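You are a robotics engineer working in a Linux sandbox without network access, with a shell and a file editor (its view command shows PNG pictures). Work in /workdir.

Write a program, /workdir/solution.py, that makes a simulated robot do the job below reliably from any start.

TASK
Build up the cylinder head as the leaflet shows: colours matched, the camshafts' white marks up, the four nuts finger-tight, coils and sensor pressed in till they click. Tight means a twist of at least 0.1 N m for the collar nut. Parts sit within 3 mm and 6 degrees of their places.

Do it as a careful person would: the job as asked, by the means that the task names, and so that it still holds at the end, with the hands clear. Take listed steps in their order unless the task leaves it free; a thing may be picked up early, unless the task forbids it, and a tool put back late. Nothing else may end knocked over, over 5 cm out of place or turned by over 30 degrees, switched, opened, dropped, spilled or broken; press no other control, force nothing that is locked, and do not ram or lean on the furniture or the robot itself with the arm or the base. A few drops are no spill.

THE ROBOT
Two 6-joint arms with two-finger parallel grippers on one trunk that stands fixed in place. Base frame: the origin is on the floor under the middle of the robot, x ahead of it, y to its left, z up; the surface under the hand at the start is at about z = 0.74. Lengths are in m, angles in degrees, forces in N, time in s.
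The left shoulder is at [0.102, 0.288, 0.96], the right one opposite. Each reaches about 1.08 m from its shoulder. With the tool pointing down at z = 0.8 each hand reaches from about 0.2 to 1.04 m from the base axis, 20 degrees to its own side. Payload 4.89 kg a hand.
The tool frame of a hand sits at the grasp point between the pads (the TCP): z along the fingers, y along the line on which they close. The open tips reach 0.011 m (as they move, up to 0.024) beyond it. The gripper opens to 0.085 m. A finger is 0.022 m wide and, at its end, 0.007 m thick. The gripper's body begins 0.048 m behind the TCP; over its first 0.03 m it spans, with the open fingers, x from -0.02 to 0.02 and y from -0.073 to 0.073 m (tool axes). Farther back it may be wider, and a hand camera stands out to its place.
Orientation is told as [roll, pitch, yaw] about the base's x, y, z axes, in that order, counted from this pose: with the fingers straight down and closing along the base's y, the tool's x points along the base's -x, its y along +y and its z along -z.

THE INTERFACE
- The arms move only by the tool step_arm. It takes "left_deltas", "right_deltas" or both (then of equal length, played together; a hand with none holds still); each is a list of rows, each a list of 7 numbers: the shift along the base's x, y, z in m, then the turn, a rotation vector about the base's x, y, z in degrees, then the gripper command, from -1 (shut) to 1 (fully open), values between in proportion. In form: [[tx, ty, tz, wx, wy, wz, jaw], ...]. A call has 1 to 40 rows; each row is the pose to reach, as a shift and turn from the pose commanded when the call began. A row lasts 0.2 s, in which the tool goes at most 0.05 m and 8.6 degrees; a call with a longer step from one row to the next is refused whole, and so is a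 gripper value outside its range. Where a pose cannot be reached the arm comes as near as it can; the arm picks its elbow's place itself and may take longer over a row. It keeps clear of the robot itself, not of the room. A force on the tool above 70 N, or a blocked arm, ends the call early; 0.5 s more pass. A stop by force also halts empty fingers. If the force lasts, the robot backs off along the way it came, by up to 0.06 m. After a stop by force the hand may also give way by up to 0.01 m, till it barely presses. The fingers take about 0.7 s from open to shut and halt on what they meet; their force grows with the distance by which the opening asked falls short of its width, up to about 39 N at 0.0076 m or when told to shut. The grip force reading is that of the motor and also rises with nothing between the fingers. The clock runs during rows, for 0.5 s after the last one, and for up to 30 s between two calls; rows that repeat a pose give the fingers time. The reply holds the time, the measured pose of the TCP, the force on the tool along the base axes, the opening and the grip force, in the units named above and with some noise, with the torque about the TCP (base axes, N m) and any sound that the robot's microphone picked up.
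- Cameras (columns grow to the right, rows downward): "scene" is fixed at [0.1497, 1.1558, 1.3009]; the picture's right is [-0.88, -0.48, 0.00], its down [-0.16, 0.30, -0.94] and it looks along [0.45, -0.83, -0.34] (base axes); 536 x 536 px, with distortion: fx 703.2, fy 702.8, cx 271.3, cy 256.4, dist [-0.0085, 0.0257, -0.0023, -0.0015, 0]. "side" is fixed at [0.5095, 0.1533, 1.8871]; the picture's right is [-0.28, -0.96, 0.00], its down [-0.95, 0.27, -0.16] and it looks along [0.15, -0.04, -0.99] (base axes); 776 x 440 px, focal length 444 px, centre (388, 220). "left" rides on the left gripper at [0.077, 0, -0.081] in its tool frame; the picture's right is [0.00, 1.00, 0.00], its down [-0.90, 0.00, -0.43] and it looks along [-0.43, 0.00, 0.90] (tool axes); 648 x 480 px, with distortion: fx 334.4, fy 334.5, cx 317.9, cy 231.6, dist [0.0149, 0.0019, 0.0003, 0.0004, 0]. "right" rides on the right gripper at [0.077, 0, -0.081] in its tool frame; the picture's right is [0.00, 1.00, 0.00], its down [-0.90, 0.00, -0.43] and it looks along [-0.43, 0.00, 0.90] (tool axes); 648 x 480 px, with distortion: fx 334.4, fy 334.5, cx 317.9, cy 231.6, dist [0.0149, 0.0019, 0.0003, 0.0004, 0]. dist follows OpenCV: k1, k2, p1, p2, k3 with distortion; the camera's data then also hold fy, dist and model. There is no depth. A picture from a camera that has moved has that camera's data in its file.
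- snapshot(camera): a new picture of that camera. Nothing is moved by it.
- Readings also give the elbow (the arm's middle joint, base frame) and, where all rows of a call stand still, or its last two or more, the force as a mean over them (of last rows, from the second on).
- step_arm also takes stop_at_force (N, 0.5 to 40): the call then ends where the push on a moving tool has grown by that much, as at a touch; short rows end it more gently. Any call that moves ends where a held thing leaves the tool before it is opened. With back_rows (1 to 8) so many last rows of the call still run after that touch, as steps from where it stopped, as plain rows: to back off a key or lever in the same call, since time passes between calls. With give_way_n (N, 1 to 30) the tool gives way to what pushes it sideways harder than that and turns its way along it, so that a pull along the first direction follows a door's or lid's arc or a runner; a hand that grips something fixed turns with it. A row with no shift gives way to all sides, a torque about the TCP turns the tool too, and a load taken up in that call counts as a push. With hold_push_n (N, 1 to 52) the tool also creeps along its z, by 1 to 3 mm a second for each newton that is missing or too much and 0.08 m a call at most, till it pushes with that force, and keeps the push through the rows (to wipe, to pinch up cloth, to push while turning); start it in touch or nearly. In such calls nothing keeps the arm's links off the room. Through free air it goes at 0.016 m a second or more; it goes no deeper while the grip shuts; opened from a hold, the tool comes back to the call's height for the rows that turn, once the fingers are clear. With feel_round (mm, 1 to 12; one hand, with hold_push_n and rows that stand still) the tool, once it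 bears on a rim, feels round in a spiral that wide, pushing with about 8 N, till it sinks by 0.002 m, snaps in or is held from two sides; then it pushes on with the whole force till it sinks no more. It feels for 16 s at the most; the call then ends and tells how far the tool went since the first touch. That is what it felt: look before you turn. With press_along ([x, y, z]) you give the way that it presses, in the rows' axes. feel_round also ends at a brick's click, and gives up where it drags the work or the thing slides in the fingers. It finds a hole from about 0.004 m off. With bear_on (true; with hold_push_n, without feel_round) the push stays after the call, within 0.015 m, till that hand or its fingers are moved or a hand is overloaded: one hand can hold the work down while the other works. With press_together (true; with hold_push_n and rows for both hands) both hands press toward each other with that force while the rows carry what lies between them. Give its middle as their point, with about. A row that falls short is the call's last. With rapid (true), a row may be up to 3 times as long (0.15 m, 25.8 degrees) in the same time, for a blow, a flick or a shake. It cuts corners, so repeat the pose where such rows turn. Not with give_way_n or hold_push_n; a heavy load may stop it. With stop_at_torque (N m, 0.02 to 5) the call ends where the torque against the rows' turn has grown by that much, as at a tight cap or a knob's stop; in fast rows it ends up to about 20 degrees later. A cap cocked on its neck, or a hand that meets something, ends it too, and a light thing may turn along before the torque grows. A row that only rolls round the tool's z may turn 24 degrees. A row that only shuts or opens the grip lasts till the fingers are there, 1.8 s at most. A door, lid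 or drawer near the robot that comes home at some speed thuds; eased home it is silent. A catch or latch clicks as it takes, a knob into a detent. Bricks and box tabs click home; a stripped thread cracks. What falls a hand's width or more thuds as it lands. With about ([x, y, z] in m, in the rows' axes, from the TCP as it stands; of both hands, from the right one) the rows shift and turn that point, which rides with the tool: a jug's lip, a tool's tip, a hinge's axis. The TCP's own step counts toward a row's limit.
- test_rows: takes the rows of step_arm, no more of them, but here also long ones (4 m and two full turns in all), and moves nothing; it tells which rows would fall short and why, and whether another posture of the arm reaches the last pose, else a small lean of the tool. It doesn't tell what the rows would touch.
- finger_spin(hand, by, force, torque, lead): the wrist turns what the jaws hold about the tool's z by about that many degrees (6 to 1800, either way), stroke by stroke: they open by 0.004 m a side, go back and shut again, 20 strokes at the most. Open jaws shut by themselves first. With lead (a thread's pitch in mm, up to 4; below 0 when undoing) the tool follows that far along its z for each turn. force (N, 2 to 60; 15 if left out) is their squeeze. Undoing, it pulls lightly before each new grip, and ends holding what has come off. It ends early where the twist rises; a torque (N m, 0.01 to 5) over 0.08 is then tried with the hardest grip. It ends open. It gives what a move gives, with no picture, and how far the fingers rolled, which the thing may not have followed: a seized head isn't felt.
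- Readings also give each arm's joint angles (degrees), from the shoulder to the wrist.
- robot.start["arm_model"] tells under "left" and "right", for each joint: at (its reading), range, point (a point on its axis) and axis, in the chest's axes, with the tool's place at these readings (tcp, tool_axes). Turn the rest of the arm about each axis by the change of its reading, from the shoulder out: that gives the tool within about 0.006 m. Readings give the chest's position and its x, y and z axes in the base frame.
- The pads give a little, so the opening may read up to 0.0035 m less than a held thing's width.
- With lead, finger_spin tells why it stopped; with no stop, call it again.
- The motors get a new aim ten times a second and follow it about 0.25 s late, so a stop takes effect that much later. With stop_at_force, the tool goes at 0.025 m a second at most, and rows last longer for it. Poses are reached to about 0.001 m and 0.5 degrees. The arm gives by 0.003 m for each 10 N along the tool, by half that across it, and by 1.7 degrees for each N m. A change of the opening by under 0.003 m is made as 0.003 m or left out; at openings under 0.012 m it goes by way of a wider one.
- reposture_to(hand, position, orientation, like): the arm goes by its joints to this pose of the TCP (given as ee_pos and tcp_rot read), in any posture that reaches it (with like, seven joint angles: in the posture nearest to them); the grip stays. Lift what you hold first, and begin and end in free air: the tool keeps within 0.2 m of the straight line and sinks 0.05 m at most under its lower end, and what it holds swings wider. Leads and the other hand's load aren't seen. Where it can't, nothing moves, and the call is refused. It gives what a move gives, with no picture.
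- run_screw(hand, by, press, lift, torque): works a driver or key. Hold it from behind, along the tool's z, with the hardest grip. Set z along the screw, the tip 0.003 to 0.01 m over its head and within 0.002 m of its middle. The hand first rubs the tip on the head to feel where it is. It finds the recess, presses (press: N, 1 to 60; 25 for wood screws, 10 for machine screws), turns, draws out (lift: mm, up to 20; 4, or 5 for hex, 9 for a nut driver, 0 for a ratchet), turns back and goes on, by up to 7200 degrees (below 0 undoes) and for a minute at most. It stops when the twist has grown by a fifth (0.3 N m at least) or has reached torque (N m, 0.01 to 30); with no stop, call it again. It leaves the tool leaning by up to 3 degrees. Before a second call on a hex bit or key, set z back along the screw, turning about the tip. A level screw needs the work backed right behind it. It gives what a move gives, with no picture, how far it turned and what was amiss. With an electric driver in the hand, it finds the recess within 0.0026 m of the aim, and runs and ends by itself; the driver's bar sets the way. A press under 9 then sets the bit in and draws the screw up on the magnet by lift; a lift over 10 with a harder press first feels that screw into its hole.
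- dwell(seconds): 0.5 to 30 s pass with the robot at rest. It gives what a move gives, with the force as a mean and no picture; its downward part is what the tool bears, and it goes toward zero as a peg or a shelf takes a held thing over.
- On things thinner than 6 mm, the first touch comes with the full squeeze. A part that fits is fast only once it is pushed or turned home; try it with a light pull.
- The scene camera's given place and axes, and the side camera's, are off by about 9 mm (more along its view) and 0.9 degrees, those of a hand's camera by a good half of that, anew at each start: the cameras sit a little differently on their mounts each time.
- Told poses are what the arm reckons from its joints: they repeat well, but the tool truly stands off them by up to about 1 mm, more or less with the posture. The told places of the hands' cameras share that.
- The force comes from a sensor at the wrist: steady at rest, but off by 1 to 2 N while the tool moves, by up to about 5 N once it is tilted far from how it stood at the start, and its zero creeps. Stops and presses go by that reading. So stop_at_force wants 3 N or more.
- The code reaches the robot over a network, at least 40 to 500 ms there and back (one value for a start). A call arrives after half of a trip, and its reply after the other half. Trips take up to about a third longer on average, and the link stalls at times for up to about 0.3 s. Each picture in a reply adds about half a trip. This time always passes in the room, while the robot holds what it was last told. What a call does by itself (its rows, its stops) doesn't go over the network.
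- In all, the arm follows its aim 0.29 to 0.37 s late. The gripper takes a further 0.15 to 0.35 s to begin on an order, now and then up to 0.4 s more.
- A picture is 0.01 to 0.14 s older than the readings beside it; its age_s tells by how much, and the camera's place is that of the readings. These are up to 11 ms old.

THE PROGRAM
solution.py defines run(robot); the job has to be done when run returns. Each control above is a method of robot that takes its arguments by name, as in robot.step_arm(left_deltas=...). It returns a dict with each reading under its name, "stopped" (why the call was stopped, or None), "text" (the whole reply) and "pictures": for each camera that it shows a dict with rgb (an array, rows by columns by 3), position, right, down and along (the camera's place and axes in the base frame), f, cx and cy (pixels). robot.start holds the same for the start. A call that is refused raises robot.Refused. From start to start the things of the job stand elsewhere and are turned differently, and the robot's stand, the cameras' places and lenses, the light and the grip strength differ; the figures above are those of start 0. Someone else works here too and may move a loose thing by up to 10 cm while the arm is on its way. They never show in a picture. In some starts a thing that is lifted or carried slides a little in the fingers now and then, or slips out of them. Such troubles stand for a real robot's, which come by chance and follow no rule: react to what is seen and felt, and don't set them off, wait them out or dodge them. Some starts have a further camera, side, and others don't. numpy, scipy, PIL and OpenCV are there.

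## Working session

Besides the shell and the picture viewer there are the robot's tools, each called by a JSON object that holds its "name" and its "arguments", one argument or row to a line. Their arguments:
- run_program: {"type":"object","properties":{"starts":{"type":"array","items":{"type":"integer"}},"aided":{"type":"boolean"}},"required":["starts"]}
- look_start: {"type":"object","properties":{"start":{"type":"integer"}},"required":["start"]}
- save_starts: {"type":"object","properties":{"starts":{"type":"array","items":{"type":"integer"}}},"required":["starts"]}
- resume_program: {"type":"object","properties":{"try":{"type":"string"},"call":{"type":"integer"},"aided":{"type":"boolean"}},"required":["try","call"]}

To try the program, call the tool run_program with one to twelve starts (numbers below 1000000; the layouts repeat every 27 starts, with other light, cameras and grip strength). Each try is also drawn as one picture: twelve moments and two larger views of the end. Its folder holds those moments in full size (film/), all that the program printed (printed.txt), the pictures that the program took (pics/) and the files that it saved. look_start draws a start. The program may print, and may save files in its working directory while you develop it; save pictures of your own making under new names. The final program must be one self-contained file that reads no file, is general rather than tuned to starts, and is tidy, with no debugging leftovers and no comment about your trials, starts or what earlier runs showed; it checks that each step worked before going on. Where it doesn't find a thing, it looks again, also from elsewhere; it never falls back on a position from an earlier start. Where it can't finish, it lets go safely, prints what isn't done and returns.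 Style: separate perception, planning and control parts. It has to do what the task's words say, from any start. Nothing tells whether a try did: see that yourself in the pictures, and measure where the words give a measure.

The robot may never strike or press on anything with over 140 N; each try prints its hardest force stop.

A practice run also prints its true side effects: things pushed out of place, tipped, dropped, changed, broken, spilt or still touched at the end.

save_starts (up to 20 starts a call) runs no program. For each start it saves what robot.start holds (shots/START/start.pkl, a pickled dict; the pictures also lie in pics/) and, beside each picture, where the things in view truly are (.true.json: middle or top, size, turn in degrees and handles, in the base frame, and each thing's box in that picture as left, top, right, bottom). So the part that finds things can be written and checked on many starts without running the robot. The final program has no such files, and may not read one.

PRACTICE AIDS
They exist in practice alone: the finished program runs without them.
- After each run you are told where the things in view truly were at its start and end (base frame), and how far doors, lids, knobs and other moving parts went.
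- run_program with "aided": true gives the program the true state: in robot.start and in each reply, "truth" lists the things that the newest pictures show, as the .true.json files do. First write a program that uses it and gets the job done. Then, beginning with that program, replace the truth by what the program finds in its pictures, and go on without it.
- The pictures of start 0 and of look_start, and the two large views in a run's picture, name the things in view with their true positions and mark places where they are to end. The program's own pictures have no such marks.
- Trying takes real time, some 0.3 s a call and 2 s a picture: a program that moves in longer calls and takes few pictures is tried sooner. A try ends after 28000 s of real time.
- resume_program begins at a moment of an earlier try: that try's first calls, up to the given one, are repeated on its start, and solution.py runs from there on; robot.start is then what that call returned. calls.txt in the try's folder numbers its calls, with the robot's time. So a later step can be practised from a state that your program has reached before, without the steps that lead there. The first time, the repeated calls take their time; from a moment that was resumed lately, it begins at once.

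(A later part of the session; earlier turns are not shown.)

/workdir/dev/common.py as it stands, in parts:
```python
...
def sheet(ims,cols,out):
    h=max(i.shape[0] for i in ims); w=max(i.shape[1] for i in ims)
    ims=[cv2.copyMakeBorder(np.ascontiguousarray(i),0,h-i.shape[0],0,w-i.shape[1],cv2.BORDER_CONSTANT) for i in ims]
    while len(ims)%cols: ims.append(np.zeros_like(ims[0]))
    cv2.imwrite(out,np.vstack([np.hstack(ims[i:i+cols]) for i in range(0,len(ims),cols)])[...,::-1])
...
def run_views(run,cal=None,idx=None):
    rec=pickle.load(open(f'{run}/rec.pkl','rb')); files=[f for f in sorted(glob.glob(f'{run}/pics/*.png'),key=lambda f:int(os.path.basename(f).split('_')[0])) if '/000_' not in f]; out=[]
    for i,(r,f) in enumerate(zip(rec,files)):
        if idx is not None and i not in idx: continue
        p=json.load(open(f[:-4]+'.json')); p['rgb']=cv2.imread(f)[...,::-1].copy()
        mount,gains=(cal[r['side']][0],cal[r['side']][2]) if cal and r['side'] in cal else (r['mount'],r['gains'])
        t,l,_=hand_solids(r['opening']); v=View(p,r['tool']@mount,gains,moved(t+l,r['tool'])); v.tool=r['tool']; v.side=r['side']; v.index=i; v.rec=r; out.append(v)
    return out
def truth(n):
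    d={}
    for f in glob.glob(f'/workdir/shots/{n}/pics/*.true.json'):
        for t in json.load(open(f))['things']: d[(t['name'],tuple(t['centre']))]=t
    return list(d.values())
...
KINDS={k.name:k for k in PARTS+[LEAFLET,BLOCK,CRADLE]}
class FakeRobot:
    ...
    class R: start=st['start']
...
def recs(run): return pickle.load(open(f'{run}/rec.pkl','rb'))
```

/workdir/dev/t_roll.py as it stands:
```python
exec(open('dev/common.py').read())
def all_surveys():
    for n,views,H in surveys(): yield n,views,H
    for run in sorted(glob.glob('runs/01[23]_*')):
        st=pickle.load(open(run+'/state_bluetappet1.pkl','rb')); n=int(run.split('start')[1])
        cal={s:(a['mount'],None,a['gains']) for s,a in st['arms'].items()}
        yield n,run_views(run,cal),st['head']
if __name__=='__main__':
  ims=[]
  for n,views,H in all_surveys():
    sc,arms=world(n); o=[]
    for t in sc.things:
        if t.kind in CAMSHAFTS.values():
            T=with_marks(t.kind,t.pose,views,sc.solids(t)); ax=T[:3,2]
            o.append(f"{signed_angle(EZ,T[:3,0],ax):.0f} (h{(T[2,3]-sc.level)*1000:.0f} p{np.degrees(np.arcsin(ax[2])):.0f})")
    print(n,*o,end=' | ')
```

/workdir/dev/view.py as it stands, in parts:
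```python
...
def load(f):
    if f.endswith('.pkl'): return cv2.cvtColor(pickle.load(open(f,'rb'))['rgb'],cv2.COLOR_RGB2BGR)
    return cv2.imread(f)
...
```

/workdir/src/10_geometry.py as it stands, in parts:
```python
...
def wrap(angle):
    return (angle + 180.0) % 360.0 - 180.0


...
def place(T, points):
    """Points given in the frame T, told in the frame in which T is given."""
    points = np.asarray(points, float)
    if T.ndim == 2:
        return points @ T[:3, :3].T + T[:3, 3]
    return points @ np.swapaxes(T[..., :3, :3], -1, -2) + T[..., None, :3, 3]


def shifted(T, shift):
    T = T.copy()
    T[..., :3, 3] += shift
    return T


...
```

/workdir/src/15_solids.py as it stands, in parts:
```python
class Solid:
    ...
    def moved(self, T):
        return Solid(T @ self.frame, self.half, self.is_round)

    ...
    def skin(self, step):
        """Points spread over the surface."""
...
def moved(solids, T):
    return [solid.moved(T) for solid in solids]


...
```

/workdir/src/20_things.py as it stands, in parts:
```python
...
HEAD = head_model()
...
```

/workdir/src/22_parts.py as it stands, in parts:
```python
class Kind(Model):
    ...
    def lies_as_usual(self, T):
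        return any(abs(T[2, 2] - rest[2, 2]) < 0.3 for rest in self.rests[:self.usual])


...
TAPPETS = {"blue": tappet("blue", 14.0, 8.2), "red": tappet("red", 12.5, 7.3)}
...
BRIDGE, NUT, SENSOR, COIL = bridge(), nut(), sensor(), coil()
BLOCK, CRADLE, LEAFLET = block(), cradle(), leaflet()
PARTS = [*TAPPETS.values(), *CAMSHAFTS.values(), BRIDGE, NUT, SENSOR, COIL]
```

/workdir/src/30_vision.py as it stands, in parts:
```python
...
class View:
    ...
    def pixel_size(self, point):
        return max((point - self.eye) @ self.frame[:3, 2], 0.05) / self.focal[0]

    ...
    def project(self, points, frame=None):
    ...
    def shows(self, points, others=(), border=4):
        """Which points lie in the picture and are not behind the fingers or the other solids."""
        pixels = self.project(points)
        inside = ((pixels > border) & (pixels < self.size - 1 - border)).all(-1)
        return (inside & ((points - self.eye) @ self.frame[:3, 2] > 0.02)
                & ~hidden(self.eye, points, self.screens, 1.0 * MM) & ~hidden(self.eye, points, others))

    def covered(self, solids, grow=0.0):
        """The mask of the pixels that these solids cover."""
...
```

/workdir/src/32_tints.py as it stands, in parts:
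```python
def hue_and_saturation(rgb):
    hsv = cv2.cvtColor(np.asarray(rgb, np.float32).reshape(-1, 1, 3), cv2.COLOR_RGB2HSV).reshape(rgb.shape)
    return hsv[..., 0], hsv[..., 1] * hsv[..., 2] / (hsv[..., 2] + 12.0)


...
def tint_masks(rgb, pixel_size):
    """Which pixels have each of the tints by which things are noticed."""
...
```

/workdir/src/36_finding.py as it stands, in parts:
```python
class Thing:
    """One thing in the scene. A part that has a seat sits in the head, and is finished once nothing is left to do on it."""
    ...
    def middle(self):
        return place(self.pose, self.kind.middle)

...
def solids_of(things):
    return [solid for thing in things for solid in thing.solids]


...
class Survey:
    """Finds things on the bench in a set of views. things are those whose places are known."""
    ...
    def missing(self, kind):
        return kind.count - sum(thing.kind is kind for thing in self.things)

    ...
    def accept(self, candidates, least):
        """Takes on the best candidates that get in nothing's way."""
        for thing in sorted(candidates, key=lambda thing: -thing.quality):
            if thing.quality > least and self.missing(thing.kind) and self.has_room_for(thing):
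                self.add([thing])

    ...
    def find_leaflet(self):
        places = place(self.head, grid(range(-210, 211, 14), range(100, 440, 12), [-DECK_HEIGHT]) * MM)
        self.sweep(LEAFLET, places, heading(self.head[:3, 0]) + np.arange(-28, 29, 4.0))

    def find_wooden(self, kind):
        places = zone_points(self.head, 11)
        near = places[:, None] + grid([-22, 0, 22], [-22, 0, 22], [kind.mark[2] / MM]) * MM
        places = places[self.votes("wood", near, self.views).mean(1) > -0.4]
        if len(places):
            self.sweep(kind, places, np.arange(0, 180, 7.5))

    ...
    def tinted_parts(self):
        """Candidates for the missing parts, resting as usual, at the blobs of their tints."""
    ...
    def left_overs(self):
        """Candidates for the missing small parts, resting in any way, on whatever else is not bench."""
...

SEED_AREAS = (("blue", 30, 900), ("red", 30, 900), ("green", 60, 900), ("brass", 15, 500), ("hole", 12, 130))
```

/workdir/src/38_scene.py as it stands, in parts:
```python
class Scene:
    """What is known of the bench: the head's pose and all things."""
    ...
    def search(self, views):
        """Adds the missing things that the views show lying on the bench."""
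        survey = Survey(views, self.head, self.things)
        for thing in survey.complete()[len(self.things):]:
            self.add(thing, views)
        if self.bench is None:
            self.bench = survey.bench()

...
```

View /workdir/pics/a.png

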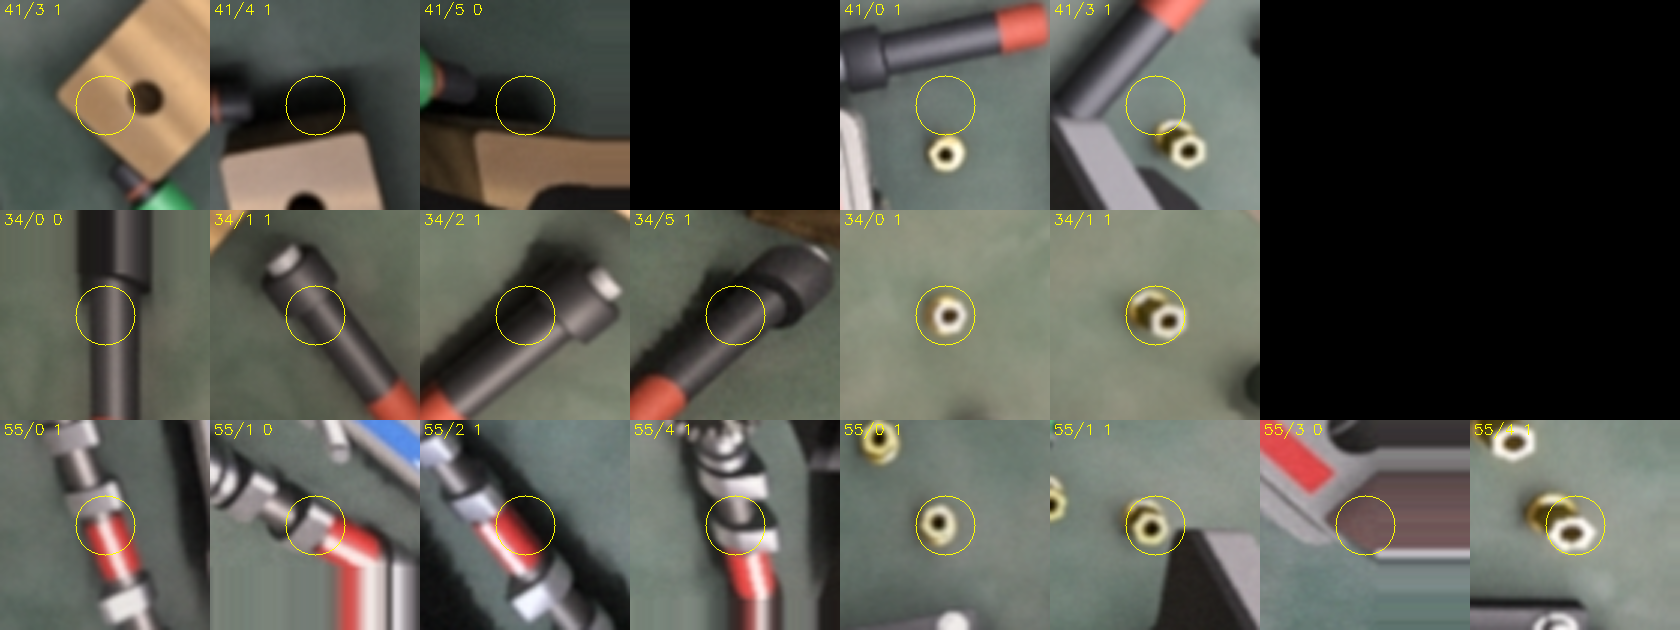

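```bash
cd /workdir && cat src/30_vision.py | sed -n 60,173p; cat > /tmp/a.py <<'E'
exec(open('dev/common.py').read())
for n,k,fake,real in ((41,19,(895,-345,749),(697,-69,747)),(34,19,(882,-310,748),(602,-58,747)),(55,18,(864,47,748),(664,-138,747))):
    run=f'runs/016_start{n}'; R=recs(run); cal={}
    for r in R[:k+1]: cal[r['side']]=(r['mount'],None,r['gains'])
    views=run_views(run,cal,range(k-12)); H=R[k]['head']
    s=Survey(views,H,[]); s.find_leaflet(); c=s.tinted_parts()
    print(n,'tinted',[((t.middle*1000).round().tolist(),round(t.quality,2)) for t in c if t.kind is NUT])
    for v in views:
        u=v.project(np.array([real])/1000)[0]
        if 0<u[0]<648 and 0<u[1]<480: x,y=u.astype(int); print('  view',v.index,'brass px',s.tints[v]['brass'][y-20:y+20,x-20:x+20].sum())
    s.accept(c,0.5)
    for kind in (BLOCK,CRADLE): s.find_wooden(kind)
    print('  left',[(t.kind.name,(t.middle*1000).round().tolist(),round(t.quality,2)) for t in s.left_overs() if t.quality>0.4])
E
python3 /tmp/a.py
```

```text
        inside = ((pixels > border) & (pixels < self.size - 1 - border)).all(-1)
        return (inside & ((points - self.eye) @ self.frame[:3, 2] > 0.02)
                & ~hidden(self.eye, points, self.screens, 1.0 * MM) & ~hidden(self.eye, points, others))

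    def covered(self, solids, grow=0.0):
        """The mask of the pixels that these solids cover."""
        mask = np.zeros(self.size[::-1], np.uint8)
        for solid in solids:
            points = place(inverse(self.frame), solid.corners(grow))
            ahead, behind = points[points[:, 2] >= 0.03], points[points[:, 2] < 0.03]
            steps = behind[None] - ahead[:, None]
            cuts = ahead[:, None] + steps * (0.03 - ahead[:, None, 2:]) / steps[..., 2:]
            if len(ahead):
                pixels = self.project(place(self.frame, np.concatenate([ahead, cuts.reshape(-1, 3)])))
                cv2.fillConvexPoly(mask, cv2.convexHull(np.int32(np.round(pixels))), 1)
        return mask > 0

    def sample(self, pixels, image=None):
        image = self.rgb if image is None else image
        flat = np.asarray(pixels, np.float32).reshape(-1, 2)
        padded = np.pad(flat, ((0, -len(flat) % 256 + 256), (0, 0))).reshape(-1, 256, 2)
        values = cv2.remap(image, padded, None, cv2.INTER_LINEAR, borderMode=cv2.BORDER_REPLICATE)
        return values.reshape((-1,) + image.shape[2:])[:len(flat)].reshape(pixels.shape[:-1] + image.shape[2:])


def camera_frame(picture):
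    axes = np.array([picture["right"], picture["down"], picture["along"]], float).T
    return pose(picture["position"], Rotation.from_matrix(axes).as_matrix())


def outline_points(outlines, eye):
    """Points, tangents, outward directions and cues of a model's outlines, as seen from the eye."""
    pieces = [outline.seen_from(eye) for outline in outlines]
    cues = [np.tile(outline.cue, (len(piece[0]), 1)) for outline, piece in zip(outlines, pieces)]
    return [np.concatenate(column) for column in zip(*pieces)] + [np.concatenate(cues)]


def find_edges(view, points, tangents, outwards, cues, reach):
    """Searches across an outline for the edge it makes in the picture.

    A cue is the colour direction in which the inside of the outline exceeds the outside, or zero
    for an edge of any kind. Gives the edge pixels, the outline's normals and the edges' contrast.
    """
    pixels = view.project(points)
    along = unit(view.project(points + 1e-4 * tangents) - pixels)
    normals = np.stack([-along[:, 1], along[:, 0]], -1)
    normals *= np.where(dot(normals, view.project(points + 1e-4 * outwards) - pixels) < 0, -1.0, 1.0)[:, None]
    steps = np.arange(-np.ceil(2 * reach) - 3, np.ceil(2 * reach) + 4) / 2
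    lines = pixels[:, None] + steps[:, None] * normals[:, None]
    colours = sum(view.sample(lines + side * along[:, None]) for side in (-1.2, 0.0, 1.2)) / 3
    colours = np.sqrt(np.maximum(colours, 0.0) + 10.0)
    drop, steps = colours[:, :-4] - colours[:, 4:], steps[2:-2]
    contrast = np.where(cues.any(1)[:, None], dot(drop, cues[:, None]), np.linalg.norm(drop, axis=-1))
    left, middle, right = contrast[:, :-2], contrast[:, 1:-1], contrast[:, 2:]
    peaks = np.where((middle >= left) & (middle > right), np.maximum(middle, 0.0), 0.0)
    best = np.argmax(np.sqrt(peaks) * np.exp(-0.5 * (steps[1:-1] / max(reach, 1.0)) ** 2), axis=1)
    left, middle, right, peak = (values[np.arange(len(points)), best] for values in (left, middle, right, peaks))
    offset = steps[1:-1][best] + 0.25 * np.clip((right - left) / np.maximum(2 * middle - left - right, 1e-6), -1, 1)
    return pixels + offset[:, None] * normals, normals, peak


class Match:
    """The edges that one view shows of a model at about the pose T."""

    def __init__(self, view, model, T, reach, others=()):
        eye = place(inverse(T), view.eye)
        points, tangents, outwards, cues = outline_points(model.outlines, eye)
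        seen = view.shows(place(T, points), others) & ~hidden(eye, points, model.solids, -0.3 * MM)
        self.view, self.points, R = view, points[seen], T[:3, :3]
        self.edges, self.normals, contrast = find_edges(
            view, place(T, self.points), tangents[seen] @ R.T, outwards[seen] @ R.T, cues[seen], reach)
        self.weights = np.clip((contrast - 0.15) / 0.6, 0.0, 1.0)

    def errors(self, T, frame=None):
        return dot(self.view.project(place(T, self.points), frame) - self.edges, self.normals)

    def agreement(self, T):
        within = max(0.8, 0.4 * MM / self.view.pixel_size(T[:3, 3]))
        return np.sum(self.weights * (np.abs(self.errors(T)) < within))


def robust_solve(errors_of, weights, spread, x, scale, rounds=3):
    """Gauss-Newton steps on pixel errors with outliers; spread is each unknown's prior about zero."""
    prior = np.diag(1.0 / np.asarray(spread, float) ** 2)
    for _ in range(rounds):
        errors = errors_of(x)
        slopes = np.stack([errors_of(x + 0.01 * e) - errors for e in np.eye(len(x))], -1) / 0.01
        trust = weights / (1 + (errors / scale) ** 2) ** 2 / max(scale, 0.7) ** 2
        normal = slopes.T @ (slopes * trust[:, None]) + prior
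        x = x - np.linalg.solve(normal, slopes.T @ (trust * errors) + prior @ x)
    return x, np.sqrt(np.diag(np.linalg.inv(normal)))


class Fit:
    """A model's pose, fitted to views. pose_of gives the pose for a vector of unknowns in mm and degrees."""

    def __init__(self, views, model, pose_of, spread, reaches=(5, 3, 2), others=(), start=0.0):
        self.x = np.zeros(len(spread)) + start
        for reach in reaches:
            matches = [Match(view, model, pose_of(self.x), reach, others) for view in views]

            def errors_of(x):
                T = pose_of(x)
                return np.concatenate([match.errors(T) for match in matches])

            weights = np.concatenate([match.weights for match in matches])
            self.x, self.doubt = robust_solve(errors_of, weights, spread, self.x, 0.45 * reach)
        self.pose = pose_of(self.x)
        self.count = len(weights)
        self.support = sum(match.agreement(self.pose) for match in matches)
        self.quality = self.support / max(self.count, 10)
        self.merit = self.support - 0.25 * self.count


41 tinted [([684.0, -250.0, 747.0], np.float64(0.52)), ([1111.0, -321.0, 748.0], np.float64(0.44)), ([723.0, -235.0, 747.0], np.float64(0.49)), ([700.0, -45.0, 747.0], np.float64(0.58)), ([689.0, -257.0, 747.0], np.float64(0.35)), ([727.0, -240.0, 747.0], np.float64(0.32)), ([1109.0, -320.0, 747.0], np.float64(0.44)), ([1107.0, -320.0, 747.0], np.float64(0.41))]
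  view 0 brass px 10
  view 3 brass px 64
  left [('sensor', [912.0, -300.0, 751.0], np.float64(0.43)), ('nut', [723.0, -235.0, 747.0], np.float64(0.48)), ('nut', [694.0, 90.0, 748.0], np.float64(0.52)), ('nut', [995.0, 333.0, 748.0], np.float64(0.49)), ('nut', [629.0, 30.0, 748.0], np.float64(0.44)), ('nut', [690.0, -256.0, 748.0], np.float64(0.52)), ('nut', [725.0, -238.0, 747.0], np.float64(0.51)), ('nut', [911.0, -310.0, 747.0], np.float64(0.44))]
34 tinted [([803.0, -276.0, 747.0], np.float64(0.66)), ([826.0, -493.0, 747.0], np.float64(0.65)), ([603.0, -62.0, 746.0], np.float64(0.36)), ([1036.0, -432.0, 746.0], np.float64(0.43)), ([734.0, 276.0, 746.0], np.float64(0.27)), ([1040.0, -424.0, 746.0], np.float64(0.46))]
  view 0 brass px 0
  view 1 brass px 49
  left [('nut', [601.0, -57.0, 746.0], np.float64(0.57)), ('red tappet', [591.0, 106.0, 751.0], np.float64(0.56)), ('nut', [589.0, 111.0, 746.0], np.float64(0.41)), ('nut', [601.0, -57.0, 746.0], np.float64(0.61)), ('nut', [1036.0, -432.0, 746.0], np.float64(0.5)), ('nut', [902.0, -400.0, 747.0], np.float64(0.42)), ('nut', [894.0, -289.0, 747.0], np.float64(0.76))]
55 tinted [([688.0, -179.0, 747.0], np.float64(0.52)), ([668.0, -138.0, 747.0], np.float64(0.49)), ([884.0, -97.0, 747.0], np.float64(0.48)), ([642.0, -375.0, 747.0], np.float64(0.58)), ([687.0, -182.0, 747.0], np.float64(0.44)), ([668.0, -143.0, 747.0], np.float64(0.35)), ([881.0, -99.0, 747.0], np.float64(0.41)), ([881.0, -99.0, 747.0], np.float64(0.43)), ([901.0, 214.0, 747.0], np.float64(0.24)), ([653.0, -372.0, 747.0], np.float64(0.19)), ([695.0, -185.0, 747.0], np.float64(0.35)), ([676.0, -145.0, 747.0], np.float64(0.31)), ([885.0, -97.0, 747.0], np.float64(0.47)), ([881.0, -94.0, 747.0], np.float64(0.43)), ([841.0, -281.0, 747.0], np.float64(0.22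))]
  view 0 brass px 19
  view 1 brass px 70
  view 3 brass px 0
  view 4 brass px 118
  view 5 brass px 0
  left [('sensor', [672.0, -220.0, 750.0], np.float64(0.46)), ('sensor', [671.0, -221.0, 751.0], np.float64(0.47)), ('nut', [1058.0, 356.0, 748.0], np.float64(0.52)), ('nut', [717.0, 335.0, 748.0], np.float64(0.47)), ('nut', [853.0, 122.0, 748.0], np.float64(0.44)), ('red tappet', [586.0, 48.0, 753.0], np.float64(0.41)), ('nut', [881.0, -94.0, 747.0], np.float64(0.44))]
```

```bash
cd /workdir && ls runs | sed 's/_start/ /' | awk '{a[$1]=a[$1]" "$2} END{for(k in a) print k":"a[k]}' | sort; cat dev/t_find.py dev/mk_worlds.py dev/add_worlds.py; cat > /tmp/a.py <<'E'
exec(open('dev/common.py').read())
W=pickle.load(open('dev/worlds.pkl','rb'))
for n in range(27):
    H,things,bench=W[n]; tr=[t for t in truth(n) if t['name']=='collar nut']
    nuts=[T for k,T in things if k=='nut']
    print(n,len(things),len(tr),[round(min([np.linalg.norm(T[:2,3]-t['centre'][:2]) for t in tr]+[9])*1000) for T in nuts],[(k,round(T[2,2],1)) for k,T in things if not KINDS[k].lies_as_usual(T)])
E
python3 /tmp/a.py
```

```text
003: 0
004: 0
005: 0 10
006: 1 13 14 15 16 17 2 25 3 4 7 8
007: 0
008: 0
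009: 0
010: 0
011: 0
012: 11 12 18 5 6 9
013: 19 20 21 22 23 24 26
014: 28 29 30 31 32 33
015: 1 2 3 5
016: 34 35 37 40 41 42 43 44 47 52 55 57
exec(open('dev/common.py').read())
sel=list(map(int,sys.argv[1:])); W={}
for n,views,H in surveys():
    if sel and n not in sel: continue
    t0=time.time(); views=views[:6]; S=Survey(views,H,[]); found=S.complete()
    tr=truth(n); o={}
    for c in found:
        d=[np.linalg.norm(c.middle[:2]-t['centre'][:2]) for t in tr if c.kind.name.split()[-1] in t['name'] and c.kind.name.split()[0] in t['name']]
        o.setdefault(c.kind,[]).append(f"{c.quality:.2f}"+(f"[{min(d)*1000:.0f}]" if d and min(d)>0.0035 else ''))
    b=place(inverse(H),np.c_[S.bench()[:,0],np.zeros(len(S.bench()))])[:,:2]*1000
    print(n,round(time.time()-t0,1),b.min(0).round(),b.max(0).round(),' | '.join(k.name+' '+' '.join(o.get(k,[]))+(' MISSING' if len(o.get(k,[]))<k.count else '') for k in PARTS+[LEAFLET,BLOCK,CRADLE] if k.count==1 or len(o.get(k,[]))<k.count))
    W[n]=(H,[(t.kind.name,t.pose) for t in found],S.bench())
    sheet([draw(v,found) for v in views],3,f'pics/f{n}.png')
if not sel: pickle.dump(W,open('dev/worlds.pkl','wb'))
exec(open('dev/t_roll.py').read().split("if __name__")[0])
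sel=list(map(int,sys.argv[1:])); W=pickle.load(open('dev/worlds.pkl','rb'))
for n,views,H in all_surveys():
    if sel and n not in sel: continue
    t0=time.time(); sc=Scene(H); far=[v for v in views if v.eye[2]>1.1 and np.linalg.norm(v.eye-H[:3,3])>0.33]; sc.search(far[:7])
    miss=[k.name for k in KINDS.values() if sc.missing(k)]
    if miss: sc.search(views)
    tr=truth(n); o=[]
    for c in sc.things:
        d=[np.linalg.norm(c.middle[:2]-t['centre'][:2]) for t in tr if c.kind.name.split()[-1] in t['name'] and c.kind.name.split()[0] in t['name']]
        if not c.kind.lies_as_usual(c.pose) or c.quality<0.55 or (d and min(d)>0.004 and len(d)>=c.kind.count): o.append(f"{c.kind.name} q{c.quality:.2f} z{c.pose[2,2]:.1f} {(c.middle[:2]*1000).round()}"+(f"[{min(d)*1000:.0f}]" if d else ''))
    print(n,round(time.time()-t0),len(views),'first miss',miss,'MISS',[k.name for k in KINDS.values() if sc.missing(k)],*o,flush=True)
    pickle.dump((H,[(t.kind.name,t.pose) for t in sc.things],sc.bench),open(f'/tmp/w{n}.pkl','wb'))
import pickle,glob,sys
W=pickle.load(open('dev/worlds.pkl','rb'))
for f in sorted(sum((glob.glob(f'runs/{r}_start*/state_bluetappet1.pkl') for r in sys.argv[1:]),[])):
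    n=int(f.split('start')[1].split('/')[0])%27; st=pickle.load(open(f,'rb')); W[n]=(st['head'],[(k,T) for k,T,s in st['things']],st['bench'])
pickle.dump(W,open('dev/worlds.pkl','wb')); print(sorted(W))
0 22 4 [1, 1, 1, 1] []
1 22 4 [0, 0, 1, 1] []
2 22 4 [2, 2, 2, 2] []
3 22 4 [2, 2, 1, 2] []
4 22 4 [1, 1, 1, 0] []
5 22 4 [1, 0, 1, 1] []
6 22 4 [1, 0, 1, 0] []
7 22 4 [0, 1, 1, 0] []
8 22 4 [1, 1, 0, 1] []
9 22 4 [1, 1, 2, 1] []
10 21 4 [0, 1, 1, 1] []
11 22 4 [1, 2, 0, 1] []
12 22 4 [2, 1, 1, 2] []
13 21 4 [1, 0, 0, 0] []
14 22 4 [0, 1, 1, 1] []
15 22 4 [0, 0, 1, 0] [('coil', np.float64(1.0))]
16 22 4 [1, 1, 0, 1] []
17 22 4 [1, 2, 1, 1] []
18 22 4 [1, 1, 0, 0] []
19 22 4 [2, 1, 1, 1] []
20 22 4 [1, 1, 2, 1] []
21 22 4 [0, 1, 1, 1] []
22 22 4 [0, 1, 1, 0] []
23 22 4 [0, 1, 1, 1] []
24 22 4 [0, 0, 1, 0] []
25 22 4 [1, 1, 1, 1] []
26 22 4 [1, 1, 1, 1] []
```

```bash
cd /workdir && cat >> dev/common.py <<'E'
def survey_views(run):
    """scan views, calibration views, later views of a run's survey, with the final calibration; and the head"""
    st=pickle.load(open(f'{run}/state_bluetappet1.pkl','rb')); R=recs(run); k=sum(r['call']<=st['call'] for r in R)
    V=run_views(run,{s:(a['mount'],None,a['gains']) for s,a in st['arms'].items()},range(k)); H=st['head']
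    near=[i for i,v in enumerate(V) if np.linalg.norm(v.eye-H[:3,3])<0.32]
    for v in V[:near[-1]+1]:
        v.frame=shifted(v.frame,st['arms'][v.side]['offset'])
    return V[:near[0]],V[near[0]:near[-1]+1],V[near[-1]+1:],H
def survey_runs(): return sorted((os.path.dirname(f) for f in glob.glob('runs/*/state_bluetappet1.pkl')),key=lambda r:(r[5:8],int(r.split('start')[1])))
E
sed -n 1,59p src/30_vision.py; sed -i 's/("blue", 30, 900), ("red", 30, 900), ("green", 60, 900)/("blue", 30, 1600), ("red", 30, 1600), ("green", 60, 1600)/' src/36_finding.py
cat > dev/t_survey.py <<'E'
# usage: t_survey.py part of parts [starts]: the first search on recorded surveys, against the known layouts
exec(open('dev/common.py').read())
W=pickle.load(open('dev/worlds.pkl','rb')); sel=list(map(int,sys.argv[3:]))
for run in survey_runs()[int(sys.argv[1])::int(sys.argv[2])]:
    n=int(run.split('start')[1])
    if sel and n not in sel or run[5:8]<'011': continue
    scan,cal,later,H=survey_views(run); t0=time.time(); sc=Scene(H); sc.search(scan+(cal if os.environ.get('CAL') else []))
    true=[Thing(KINDS[k],T) for k,T in W[n%27][1]]; out=[]
    for t in sc.things:
        d=min([np.linalg.norm((t.middle-o.middle)[:2]) for o in true if o.kind is t.kind]+[9])
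        if d>0.008 and t.kind is not LEAFLET: out.append(f'FALSE {t.kind.name} {(t.middle*1000).round()} q{t.quality:.2f} d{d*1000:.0f}')
    out+=[f'MISS {k.name}' for k in KINDS.values() if sc.missing(k)]
    print(run[5:],round(time.time()-t0),len(scan),'nuts',sorted(round(t.quality,2).item() for t in sc.things if t.kind is NUT),'low',[(t.kind.name,round(float(t.quality),2)) for t in sc.things if t.kind in PARTS and t.kind is not NUT and t.quality<0.55],*out,flush=True)
E
(python3 dev/t_survey.py 0 2 > /tmp/s0.txt & python3 dev/t_survey.py 1 2 > /tmp/s1.txt; wait); sort /tmp/s0.txt /tmp/s1.txt
```

```text
# ======================================================================================
# PERCEPTION: pictures, and fitting the parts' outlines to them
# ======================================================================================

class View:
    """A picture with its camera model. The camera's frame has x right, y down and z ahead."""

    def __init__(self, picture, frame=None, gains=(1.0, 1.0, 1.0), screens=()):
        self.told = camera_frame(picture)
        self.frame = self.told if frame is None else frame
        self.focal = np.array([picture["f"], picture.get("fy", picture["f"])], float)
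        self.centre = np.array([picture["cx"], picture["cy"]], float)
        self.dist = np.array(picture.get("dist", np.zeros(5)), float)
        self.raw = picture["rgb"]
        self.size = np.array(self.raw.shape[1::-1])
        self.screens = list(screens)
        self.balance(gains)

    def balance(self, gains):
        self.rgb = cv2.GaussianBlur(self.raw.astype(np.float32), (0, 0), 0.6) * np.float32(gains)

    def pixel_size(self, point):
        return max((point - self.eye) @ self.frame[:3, 2], 0.05) / self.focal[0]

    @property
    def eye(self):
        return self.frame[:3, 3]

    def project(self, points, frame=None):
        frame = self.frame if frame is None else frame
        local = (points - frame[:3, 3]) @ frame[:3, :3]
        depth = np.maximum(local[..., 2], 1e-4)
        flat = local[..., :2] / depth[..., None]
        x, y = np.clip(flat[..., 0], -1.2, 1.2), np.clip(flat[..., 1], -1.2, 1.2)
        k1, k2, p1, p2, k3 = self.dist
        r2 = x * x + y * y
        radial = r2 * (k1 + r2 * (k2 + r2 * k3))
        bend = np.stack([x * radial + 2 * p1 * x * y + p2 * (r2 + 2 * x * x),
                         y * radial + p1 * (r2 + 2 * y * y) + 2 * p2 * x * y], -1)
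        return (flat + bend) * self.focal + self.centre

    def cells(self, pixels):
        """The rows and columns of these pixels, kept within the picture."""
        return tuple(np.moveaxis(np.clip(pixels + 0.5, 0, self.size - 1).astype(int), -1, 0)[::-1])

    def rays(self, pixels):
        pixels = np.asarray(pixels, float)
        matrix = np.array([[self.focal[0], 0, self.centre[0]], [0, self.focal[1], self.centre[1]], [0, 0, 1]])
        flat = cv2.undistortPoints(pixels.reshape(-1, 1, 2), matrix, self.dist).reshape(pixels.shape)
        return unit(np.concatenate([flat, np.ones(flat.shape[:-1] + (1,))], -1) @ self.frame[:3, :3].T)

    def on_level(self, pixels, z):
        """Where the pixels' rays meet the level z."""
        rays = self.rays(pixels)
        return self.eye + rays * ((z - self.eye[2]) / np.minimum(rays[..., 2:], -1e-3))

    def shows(self, points, others=(), border=4):
        """Which points lie in the picture and are not behind the fingers or the other solids."""
        pixels = self.project(points)
012_start11 9 6 nuts [0.59] low [('red tappet', 0.53), ('blue tappet', 0.53), ('coil', 0.52), ('sensor', 0.51), ('red tappet', 0.5)] MISS nut
012_start12 6 6 nuts [0.6, 0.66, 0.68, 0.7] low [('red camshaft', 0.53)]
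012_start18 6 7 nuts [0.78, 0.78, 0.79, 0.81] low []
012_start5 8 6 nuts [0.59, 0.61, 0.62, 0.66] low [('red tappet', 0.52), ('sensor', 0.52)]
012_start6 7 7 nuts [0.71, 0.73, 0.74, 0.76] low [] MISS red tappet
012_start9 7 7 nuts [0.61, 0.63, 0.66, 0.68] low []
013_start19 7 7 nuts [0.72, 0.73, 0.73, 0.78] low [] FALSE blue camshaft [937. 263. 771.] q0.64 d12 FALSE cradle [916. 256. 755.] q0.28 d15
013_start20 8 7 nuts [0.53, 0.61, 0.64, 0.78] low []
013_start21 8 8 nuts [0.61, 0.62, 0.67, 0.73] low [('red camshaft', 0.54)]
013_start22 7 6 nuts [0.52, 0.56, 0.56, 0.74] low [('sensor', 0.55)]
013_start23 8 6 nuts [0.57, 0.6, 0.61, 0.66] low [] MISS blue tappet
013_start24 5 6 nuts [0.71, 0.73, 0.74, 0.78] low []
013_start26 6 7 nuts [0.78, 0.79, 0.81, 0.84] low []
014_start28 7 6 nuts [0.68, 0.69, 0.73, 0.74] low []
014_start29 5 7 nuts [0.66, 0.67, 0.67, 0.71] low [] MISS bridge
014_start30 6 7 nuts [0.55, 0.73, 0.78, 0.86] low []
014_start31 10 8 nuts [0.69, 0.81, 0.83, 0.85] low []
014_start32 7 7 nuts [0.68, 0.69, 0.72, 0.73] low []
014_start33 7 6 nuts [0.66, 0.74, 0.81, 0.84] low [] MISS red tappet
015_start1 9 6 nuts [0.62, 0.64, 0.69, 0.7] low [] FALSE nut [870.  53. 748.] q0.70 d148
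015_start2 6 6 nuts [0.74, 0.78, 0.79, 0.81] low [('red tappet', 0.54), ('blue tappet', 0.53)] MISS red tappet
015_start3 6 6 nuts [0.68, 0.72, 0.78, 0.8] low []
015_start5 8 7 nuts [0.62, 0.63, 0.66, 0.66] low []
016_start34 8 7 nuts [0.65, 0.67, 0.72, 0.83] low [] FALSE nut [ 889. -311.  747.] q0.83 d91
016_start35 8 8 nuts [0.66, 0.66, 0.71, 0.74] low []
016_start37 7 6 nuts [0.65, 0.67, 0.73, 0.78] low [] FALSE red tappet [ 637. -138.  752.] q0.77 d196
016_start40 7 6 nuts [0.69, 0.73, 0.74, 0.76] low [] FALSE coil [ 726. -420.  754.] q0.80 d273
016_start41 10 7 nuts [0.55, 0.65, 0.67, 0.68] low [('sensor', 0.55), ('blue tappet', 0.52), ('red tappet', 0.51)] FALSE nut [ 902. -345.  748.] q0.65 d209
016_start42 8 7 nuts [0.53, 0.66, 0.67, 0.83] low [] MISS coil
016_start43 8 7 nuts [0.67, 0.68, 0.71] low [] MISS nut
016_start47 9 7 nuts [0.61, 0.62, 0.74, 0.77] low []
016_start52 11 7 nuts [0.7, 0.71, 0.77, 0.78] low []
016_start55 12 6 nuts [0.56, 0.6, 0.61, 0.66] low [('sensor', 0.54)] FALSE nut [871.  48. 747.] q0.66 d143
016_start57 5 6 nuts [0.77, 0.83, 0.85, 0.86] low []
```

```bash
cd /workdir && cat > /tmp/a.py <<'E'
exec(open('dev/common.py').read())
W=pickle.load(open('dev/worlds.pkl','rb')); data=[]; ims=[]
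for run in survey_runs():
    if run[5:8]<'012': continue
    n=int(run.split('start')[1])
    try: scan,cal,later,H=survey_views(run)
    except Exception as e: print(run,e); continue
    true=[Thing(KINDS[k],T) for k,T in W[n%27][1]]; row=[]
    for t in true:
        if t.kind is not NUT: continue
        others=moved(HEAD.solids,H)+solids_of(o for o in true if o is not t); px=[]
        for v in scan+cal:
            if v.shows(place(t.pose,NUT.skin),others,6).all():
                m=v.covered(t.solids); px.append(v.rgb[m])
                h,s=hue_and_saturation(v.rgb[m]); data.append((n,v.pixel_size(t.middle)*1000,np.mean((np.abs(wrap(h-50))<10)&(s>0.3)),np.mean((np.abs(wrap(h-52))<16)&(s>0.15)),*map(float,hue_and_saturation(v.rgb[m].mean(0)))))
                if n in(11,34,41,43,55,22,20,28) and len(row)<12: row.append(cv2.resize(cv2.getRectSubPix(np.clip(v.rgb,0,255).astype(np.uint8),(40,40),tuple(map(float,v.project(t.middle[None])[0]))),None,fx=2.5,fy=2.5,interpolation=cv2.INTER_CUBIC))
    if row: ims+=(row+[np.zeros((100,100,3),np.uint8)]*12)[:12]
D=np.array(data); print(len(D))
for j,name in enumerate(('px','strict','loose','hue','sat')): print(name,np.percentile(D[:,j+1],[0,1,5,25,50,75,95,99,100]))
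sheet(ims,12,'pics/a.png')
E
python3 /tmp/a.py
```

```text
847
px [0.45 0.53 0.62 0.87 1.24 1.37 1.61 1.77 1.81]
strict [0.   0.05 0.14 0.41 0.64 0.75 0.84 0.89 0.94]
loose [0.14 0.24 0.35 0.61 0.8  0.87 0.93 0.96 0.98]
hue [ 44.8   47.01  48.39  50.59  54.48  61.24  75.33  92.27 113.41]
sat [0.05 0.08 0.12 0.24 0.35 0.41 0.47 0.51 0.56]
```

View /workdir/pics/a.png

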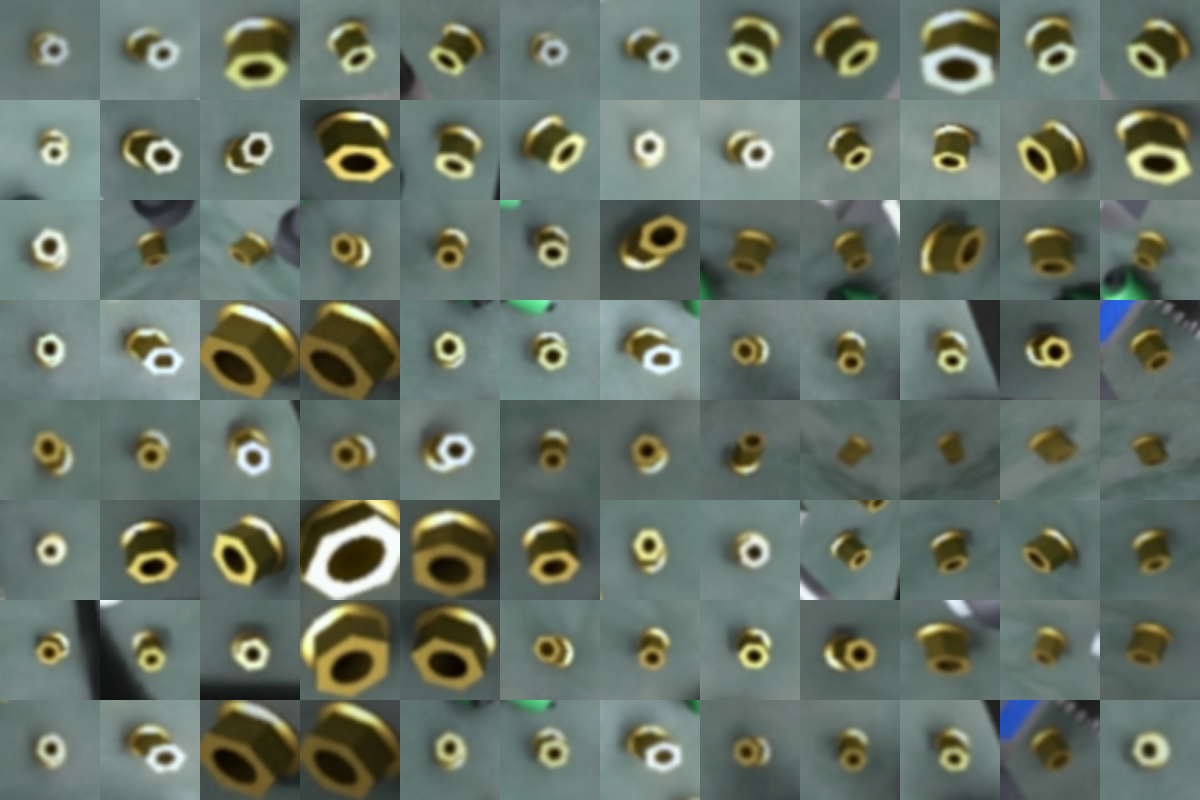

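```bash
cd /workdir && grep -n "tint_masks\|\.tints" src/*.py | cut -c1-150; cat src/34_head.py | sed -n 1,70p; cat > /tmp/a.py <<'E'
exec(open('dev/common.py').read())
W=pickle.load(open('dev/worlds.pkl','rb')); data={}; wood=[]
for run in survey_runs():
    if run[5:8]<'012': continue
    n=int(run.split('start')[1])
    try: scan,cal,later,H=survey_views(run)
    except Exception as e: continue
    true=[Thing(KINDS[k],T) for k,T in W[n%27][1]]
    for v in scan+cal[::3]:
        M=tint_masks(v.rgb,0.001); h,s=hue_and_saturation(cv2.GaussianBlur(v.rgb,(0,0),0.7)); M['brass']=(np.abs(wrap(h-54))<14)&(s>0.15)
        for t in true:
            if t.kind in (LEAFLET,BRIDGE,*TAPPETS.values()): continue
            others=moved(HEAD.solids,H)+solids_of(o for o in true if o is not t)
            if v.shows(place(t.pose,t.kind.skin[::4]),others,6).mean()>0.9:
                m=v.covered(t.solids); data.setdefault(t.kind.name,[]).append(M[t.kind.tint if t.kind in PARTS else 'brass'][m].mean())
for k,d in data.items(): print(k,len(d),np.percentile(d,[0,1,5,25,50,75,95,100]))
E
python3 /tmp/a.py
```

```text
src/32_tints.py:11:def tint_masks(rgb, pixel_size):
src/36_finding.py:63:        self.things, self.known, self.tints, self.open = [], moved(HEAD.solids, head), {}, {}
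src/36_finding.py:65:            self.tints[view] = tint_masks(view.rgb, (view.eye[2] - self.level) / view.focal[0])
src/36_finding.py:112:            votes = votes + self.open[view][cells] * (2.0 * self.tints[view][tint][cells] - 1)
src/36_finding.py:200:                for pixel in self.seeds(view, self.tints[view][tint], least, most) if kinds else ():
src/36_finding.py:211:            left_over = cv2.morphologyEx(np.uint8(~self.tints[view]["bench"] & self.open[view]), cv2.MORPH_OPEN, disc(3))
src/37_fallen.py:66:            mask = np.uint8(self.survey.tints[view][tint] & ~view.covered(view.screens))
src/38_scene.py:79:            shown = [tint_masks(view.rgb, 1.0)["bench"][view.covered(thing.solids, -2 * MM)] for view in seeing]
def label_strips(view, hue, level):
    """Middle, direction and length of each strip of this hue that may be one of the head's labels."""
    hues, saturation = hue_and_saturation(view.rgb)
    mask = (np.abs(wrap(hues - hue)) < 22) & (saturation > 0.38)
    pieces = [view.on_level(pixels, level)[:, :2] for pixels in blobs(mask, 12)]
    joined = [np.vstack([a, b]) for i, a in enumerate(pieces) for b in pieces[:i]
              if np.linalg.norm(a.mean(0) - b.mean(0)) < 0.12]
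    strips = []
    for points in pieces + joined:
        middle, (length, width), angle = cv2.minAreaRect(np.float32(points / MM))
        if length < width:
            length, width, angle = width, length, angle + 90
        if 110 < length < 175 and width < 24:
            strips.append((np.r_[middle, level / MM] * MM, angle, length))
    return strips


def level_moves(T):
    """The poses that lie shifted from T and turned about the vertical."""
    return lambda x: pose(T[:3, 3] + x[:3] * MM, turn(EZ, x[3]) @ T[:3, :3])


def find_head(view, level):
    """The head's pose from its blue and red labels, or None. level is about the deck's height."""
    fits = []
    for blue, blue_angle, _ in label_strips(view, 222, level):
        for red, red_angle, _ in label_strips(view, 358, level):
            scale = 2 * LABEL_Y * MM / np.linalg.norm(blue - red)
            yaw = heading(blue - red) - 90
            if 0.8 < scale < 1.25 and all(abs(wrap(2 * (angle - yaw))) < 24 for angle in (blue_angle, red_angle)):
                guess = pose(view.eye + scale * ((blue + red) / 2 - view.eye), turn(EZ, yaw))
                fits.append(Fit([view], HEAD, level_moves(guess), (10, 10, 10, 5), (5, 4, 3, 2)))
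    return max((fit for fit in fits if fit.quality > 0.3), key=lambda fit: fit.support, default=None)


def white_balance(views, head):
    """The colour gains under which the head's deck looks grey."""
    spots = place(head, DECK_SPOTS)
    colours = np.concatenate([view.sample(view.project(spots), view.raw)[view.shows(spots, moved(HEAD.solids, head))]
                              for view in views]).astype(float)
    colours = colours[(colours.max(1) < 245) & (colours.min(1) > 30)]
    if len(colours) < 5:
        return np.ones(3)
    return np.median(colours.mean(1, keepdims=True) / colours, axis=0)


def calibrate(views, mount, head):
    """The camera's true place on the hand and the head's pose, from views of the head out of many directions."""
    seen = []
    for view in views:
        start = find_head(view, head[2, 3])
        start = start.pose if start else head
        fit = Fit([view], HEAD, lambda x: start @ small_move(x), (8, 8, 8, 2, 2, 2), (5, 3, 2))
        if fit.quality > 0.45 and fit.support > 120:
            seen.append(Match(view, HEAD, fit.pose, 2))
    if len(seen) < 4:
        return None
    head_of = level_moves(head)

    def errors_of(x):
        return np.concatenate([match.errors(head_of(x[6:]), match.view.tool @ mount @ small_move(x)) for match in seen])

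    x, weights = np.zeros(10), np.concatenate([match.weights for match in seen])
    for scale in (30.0, 4.0, 1.5, 0.9):
        x, _ = robust_solve(errors_of, weights, (8, 8, 8, 1, 1, 1, 20, 20, 20, 5), x, scale, 2)
    if np.median(np.abs(errors_of(x))) > 0.6:
        return None
    return mount @ small_move(x), head_of(x[6:])


coil 210 [0.06 0.11 0.12 0.18 0.2  0.21 0.26 0.38]
nut 543 [0.09 0.18 0.27 0.5  0.78 0.86 0.93 0.98]
red camshaft 68 [0.05 0.05 0.05 0.08 0.08 0.09 0.1  0.11]
blue camshaft 114 [0.04 0.04 0.04 0.08 0.08 0.09 0.1  0.11]
sensor 107 [0.24 0.32 0.4  0.48 0.52 0.54 0.61 0.63]
block 111 [0.01 0.01 0.02 0.03 0.03 0.04 0.17 0.25]
cradle 8 [0.   0.   0.01 0.03 0.05 0.08 0.15 0.19]
```

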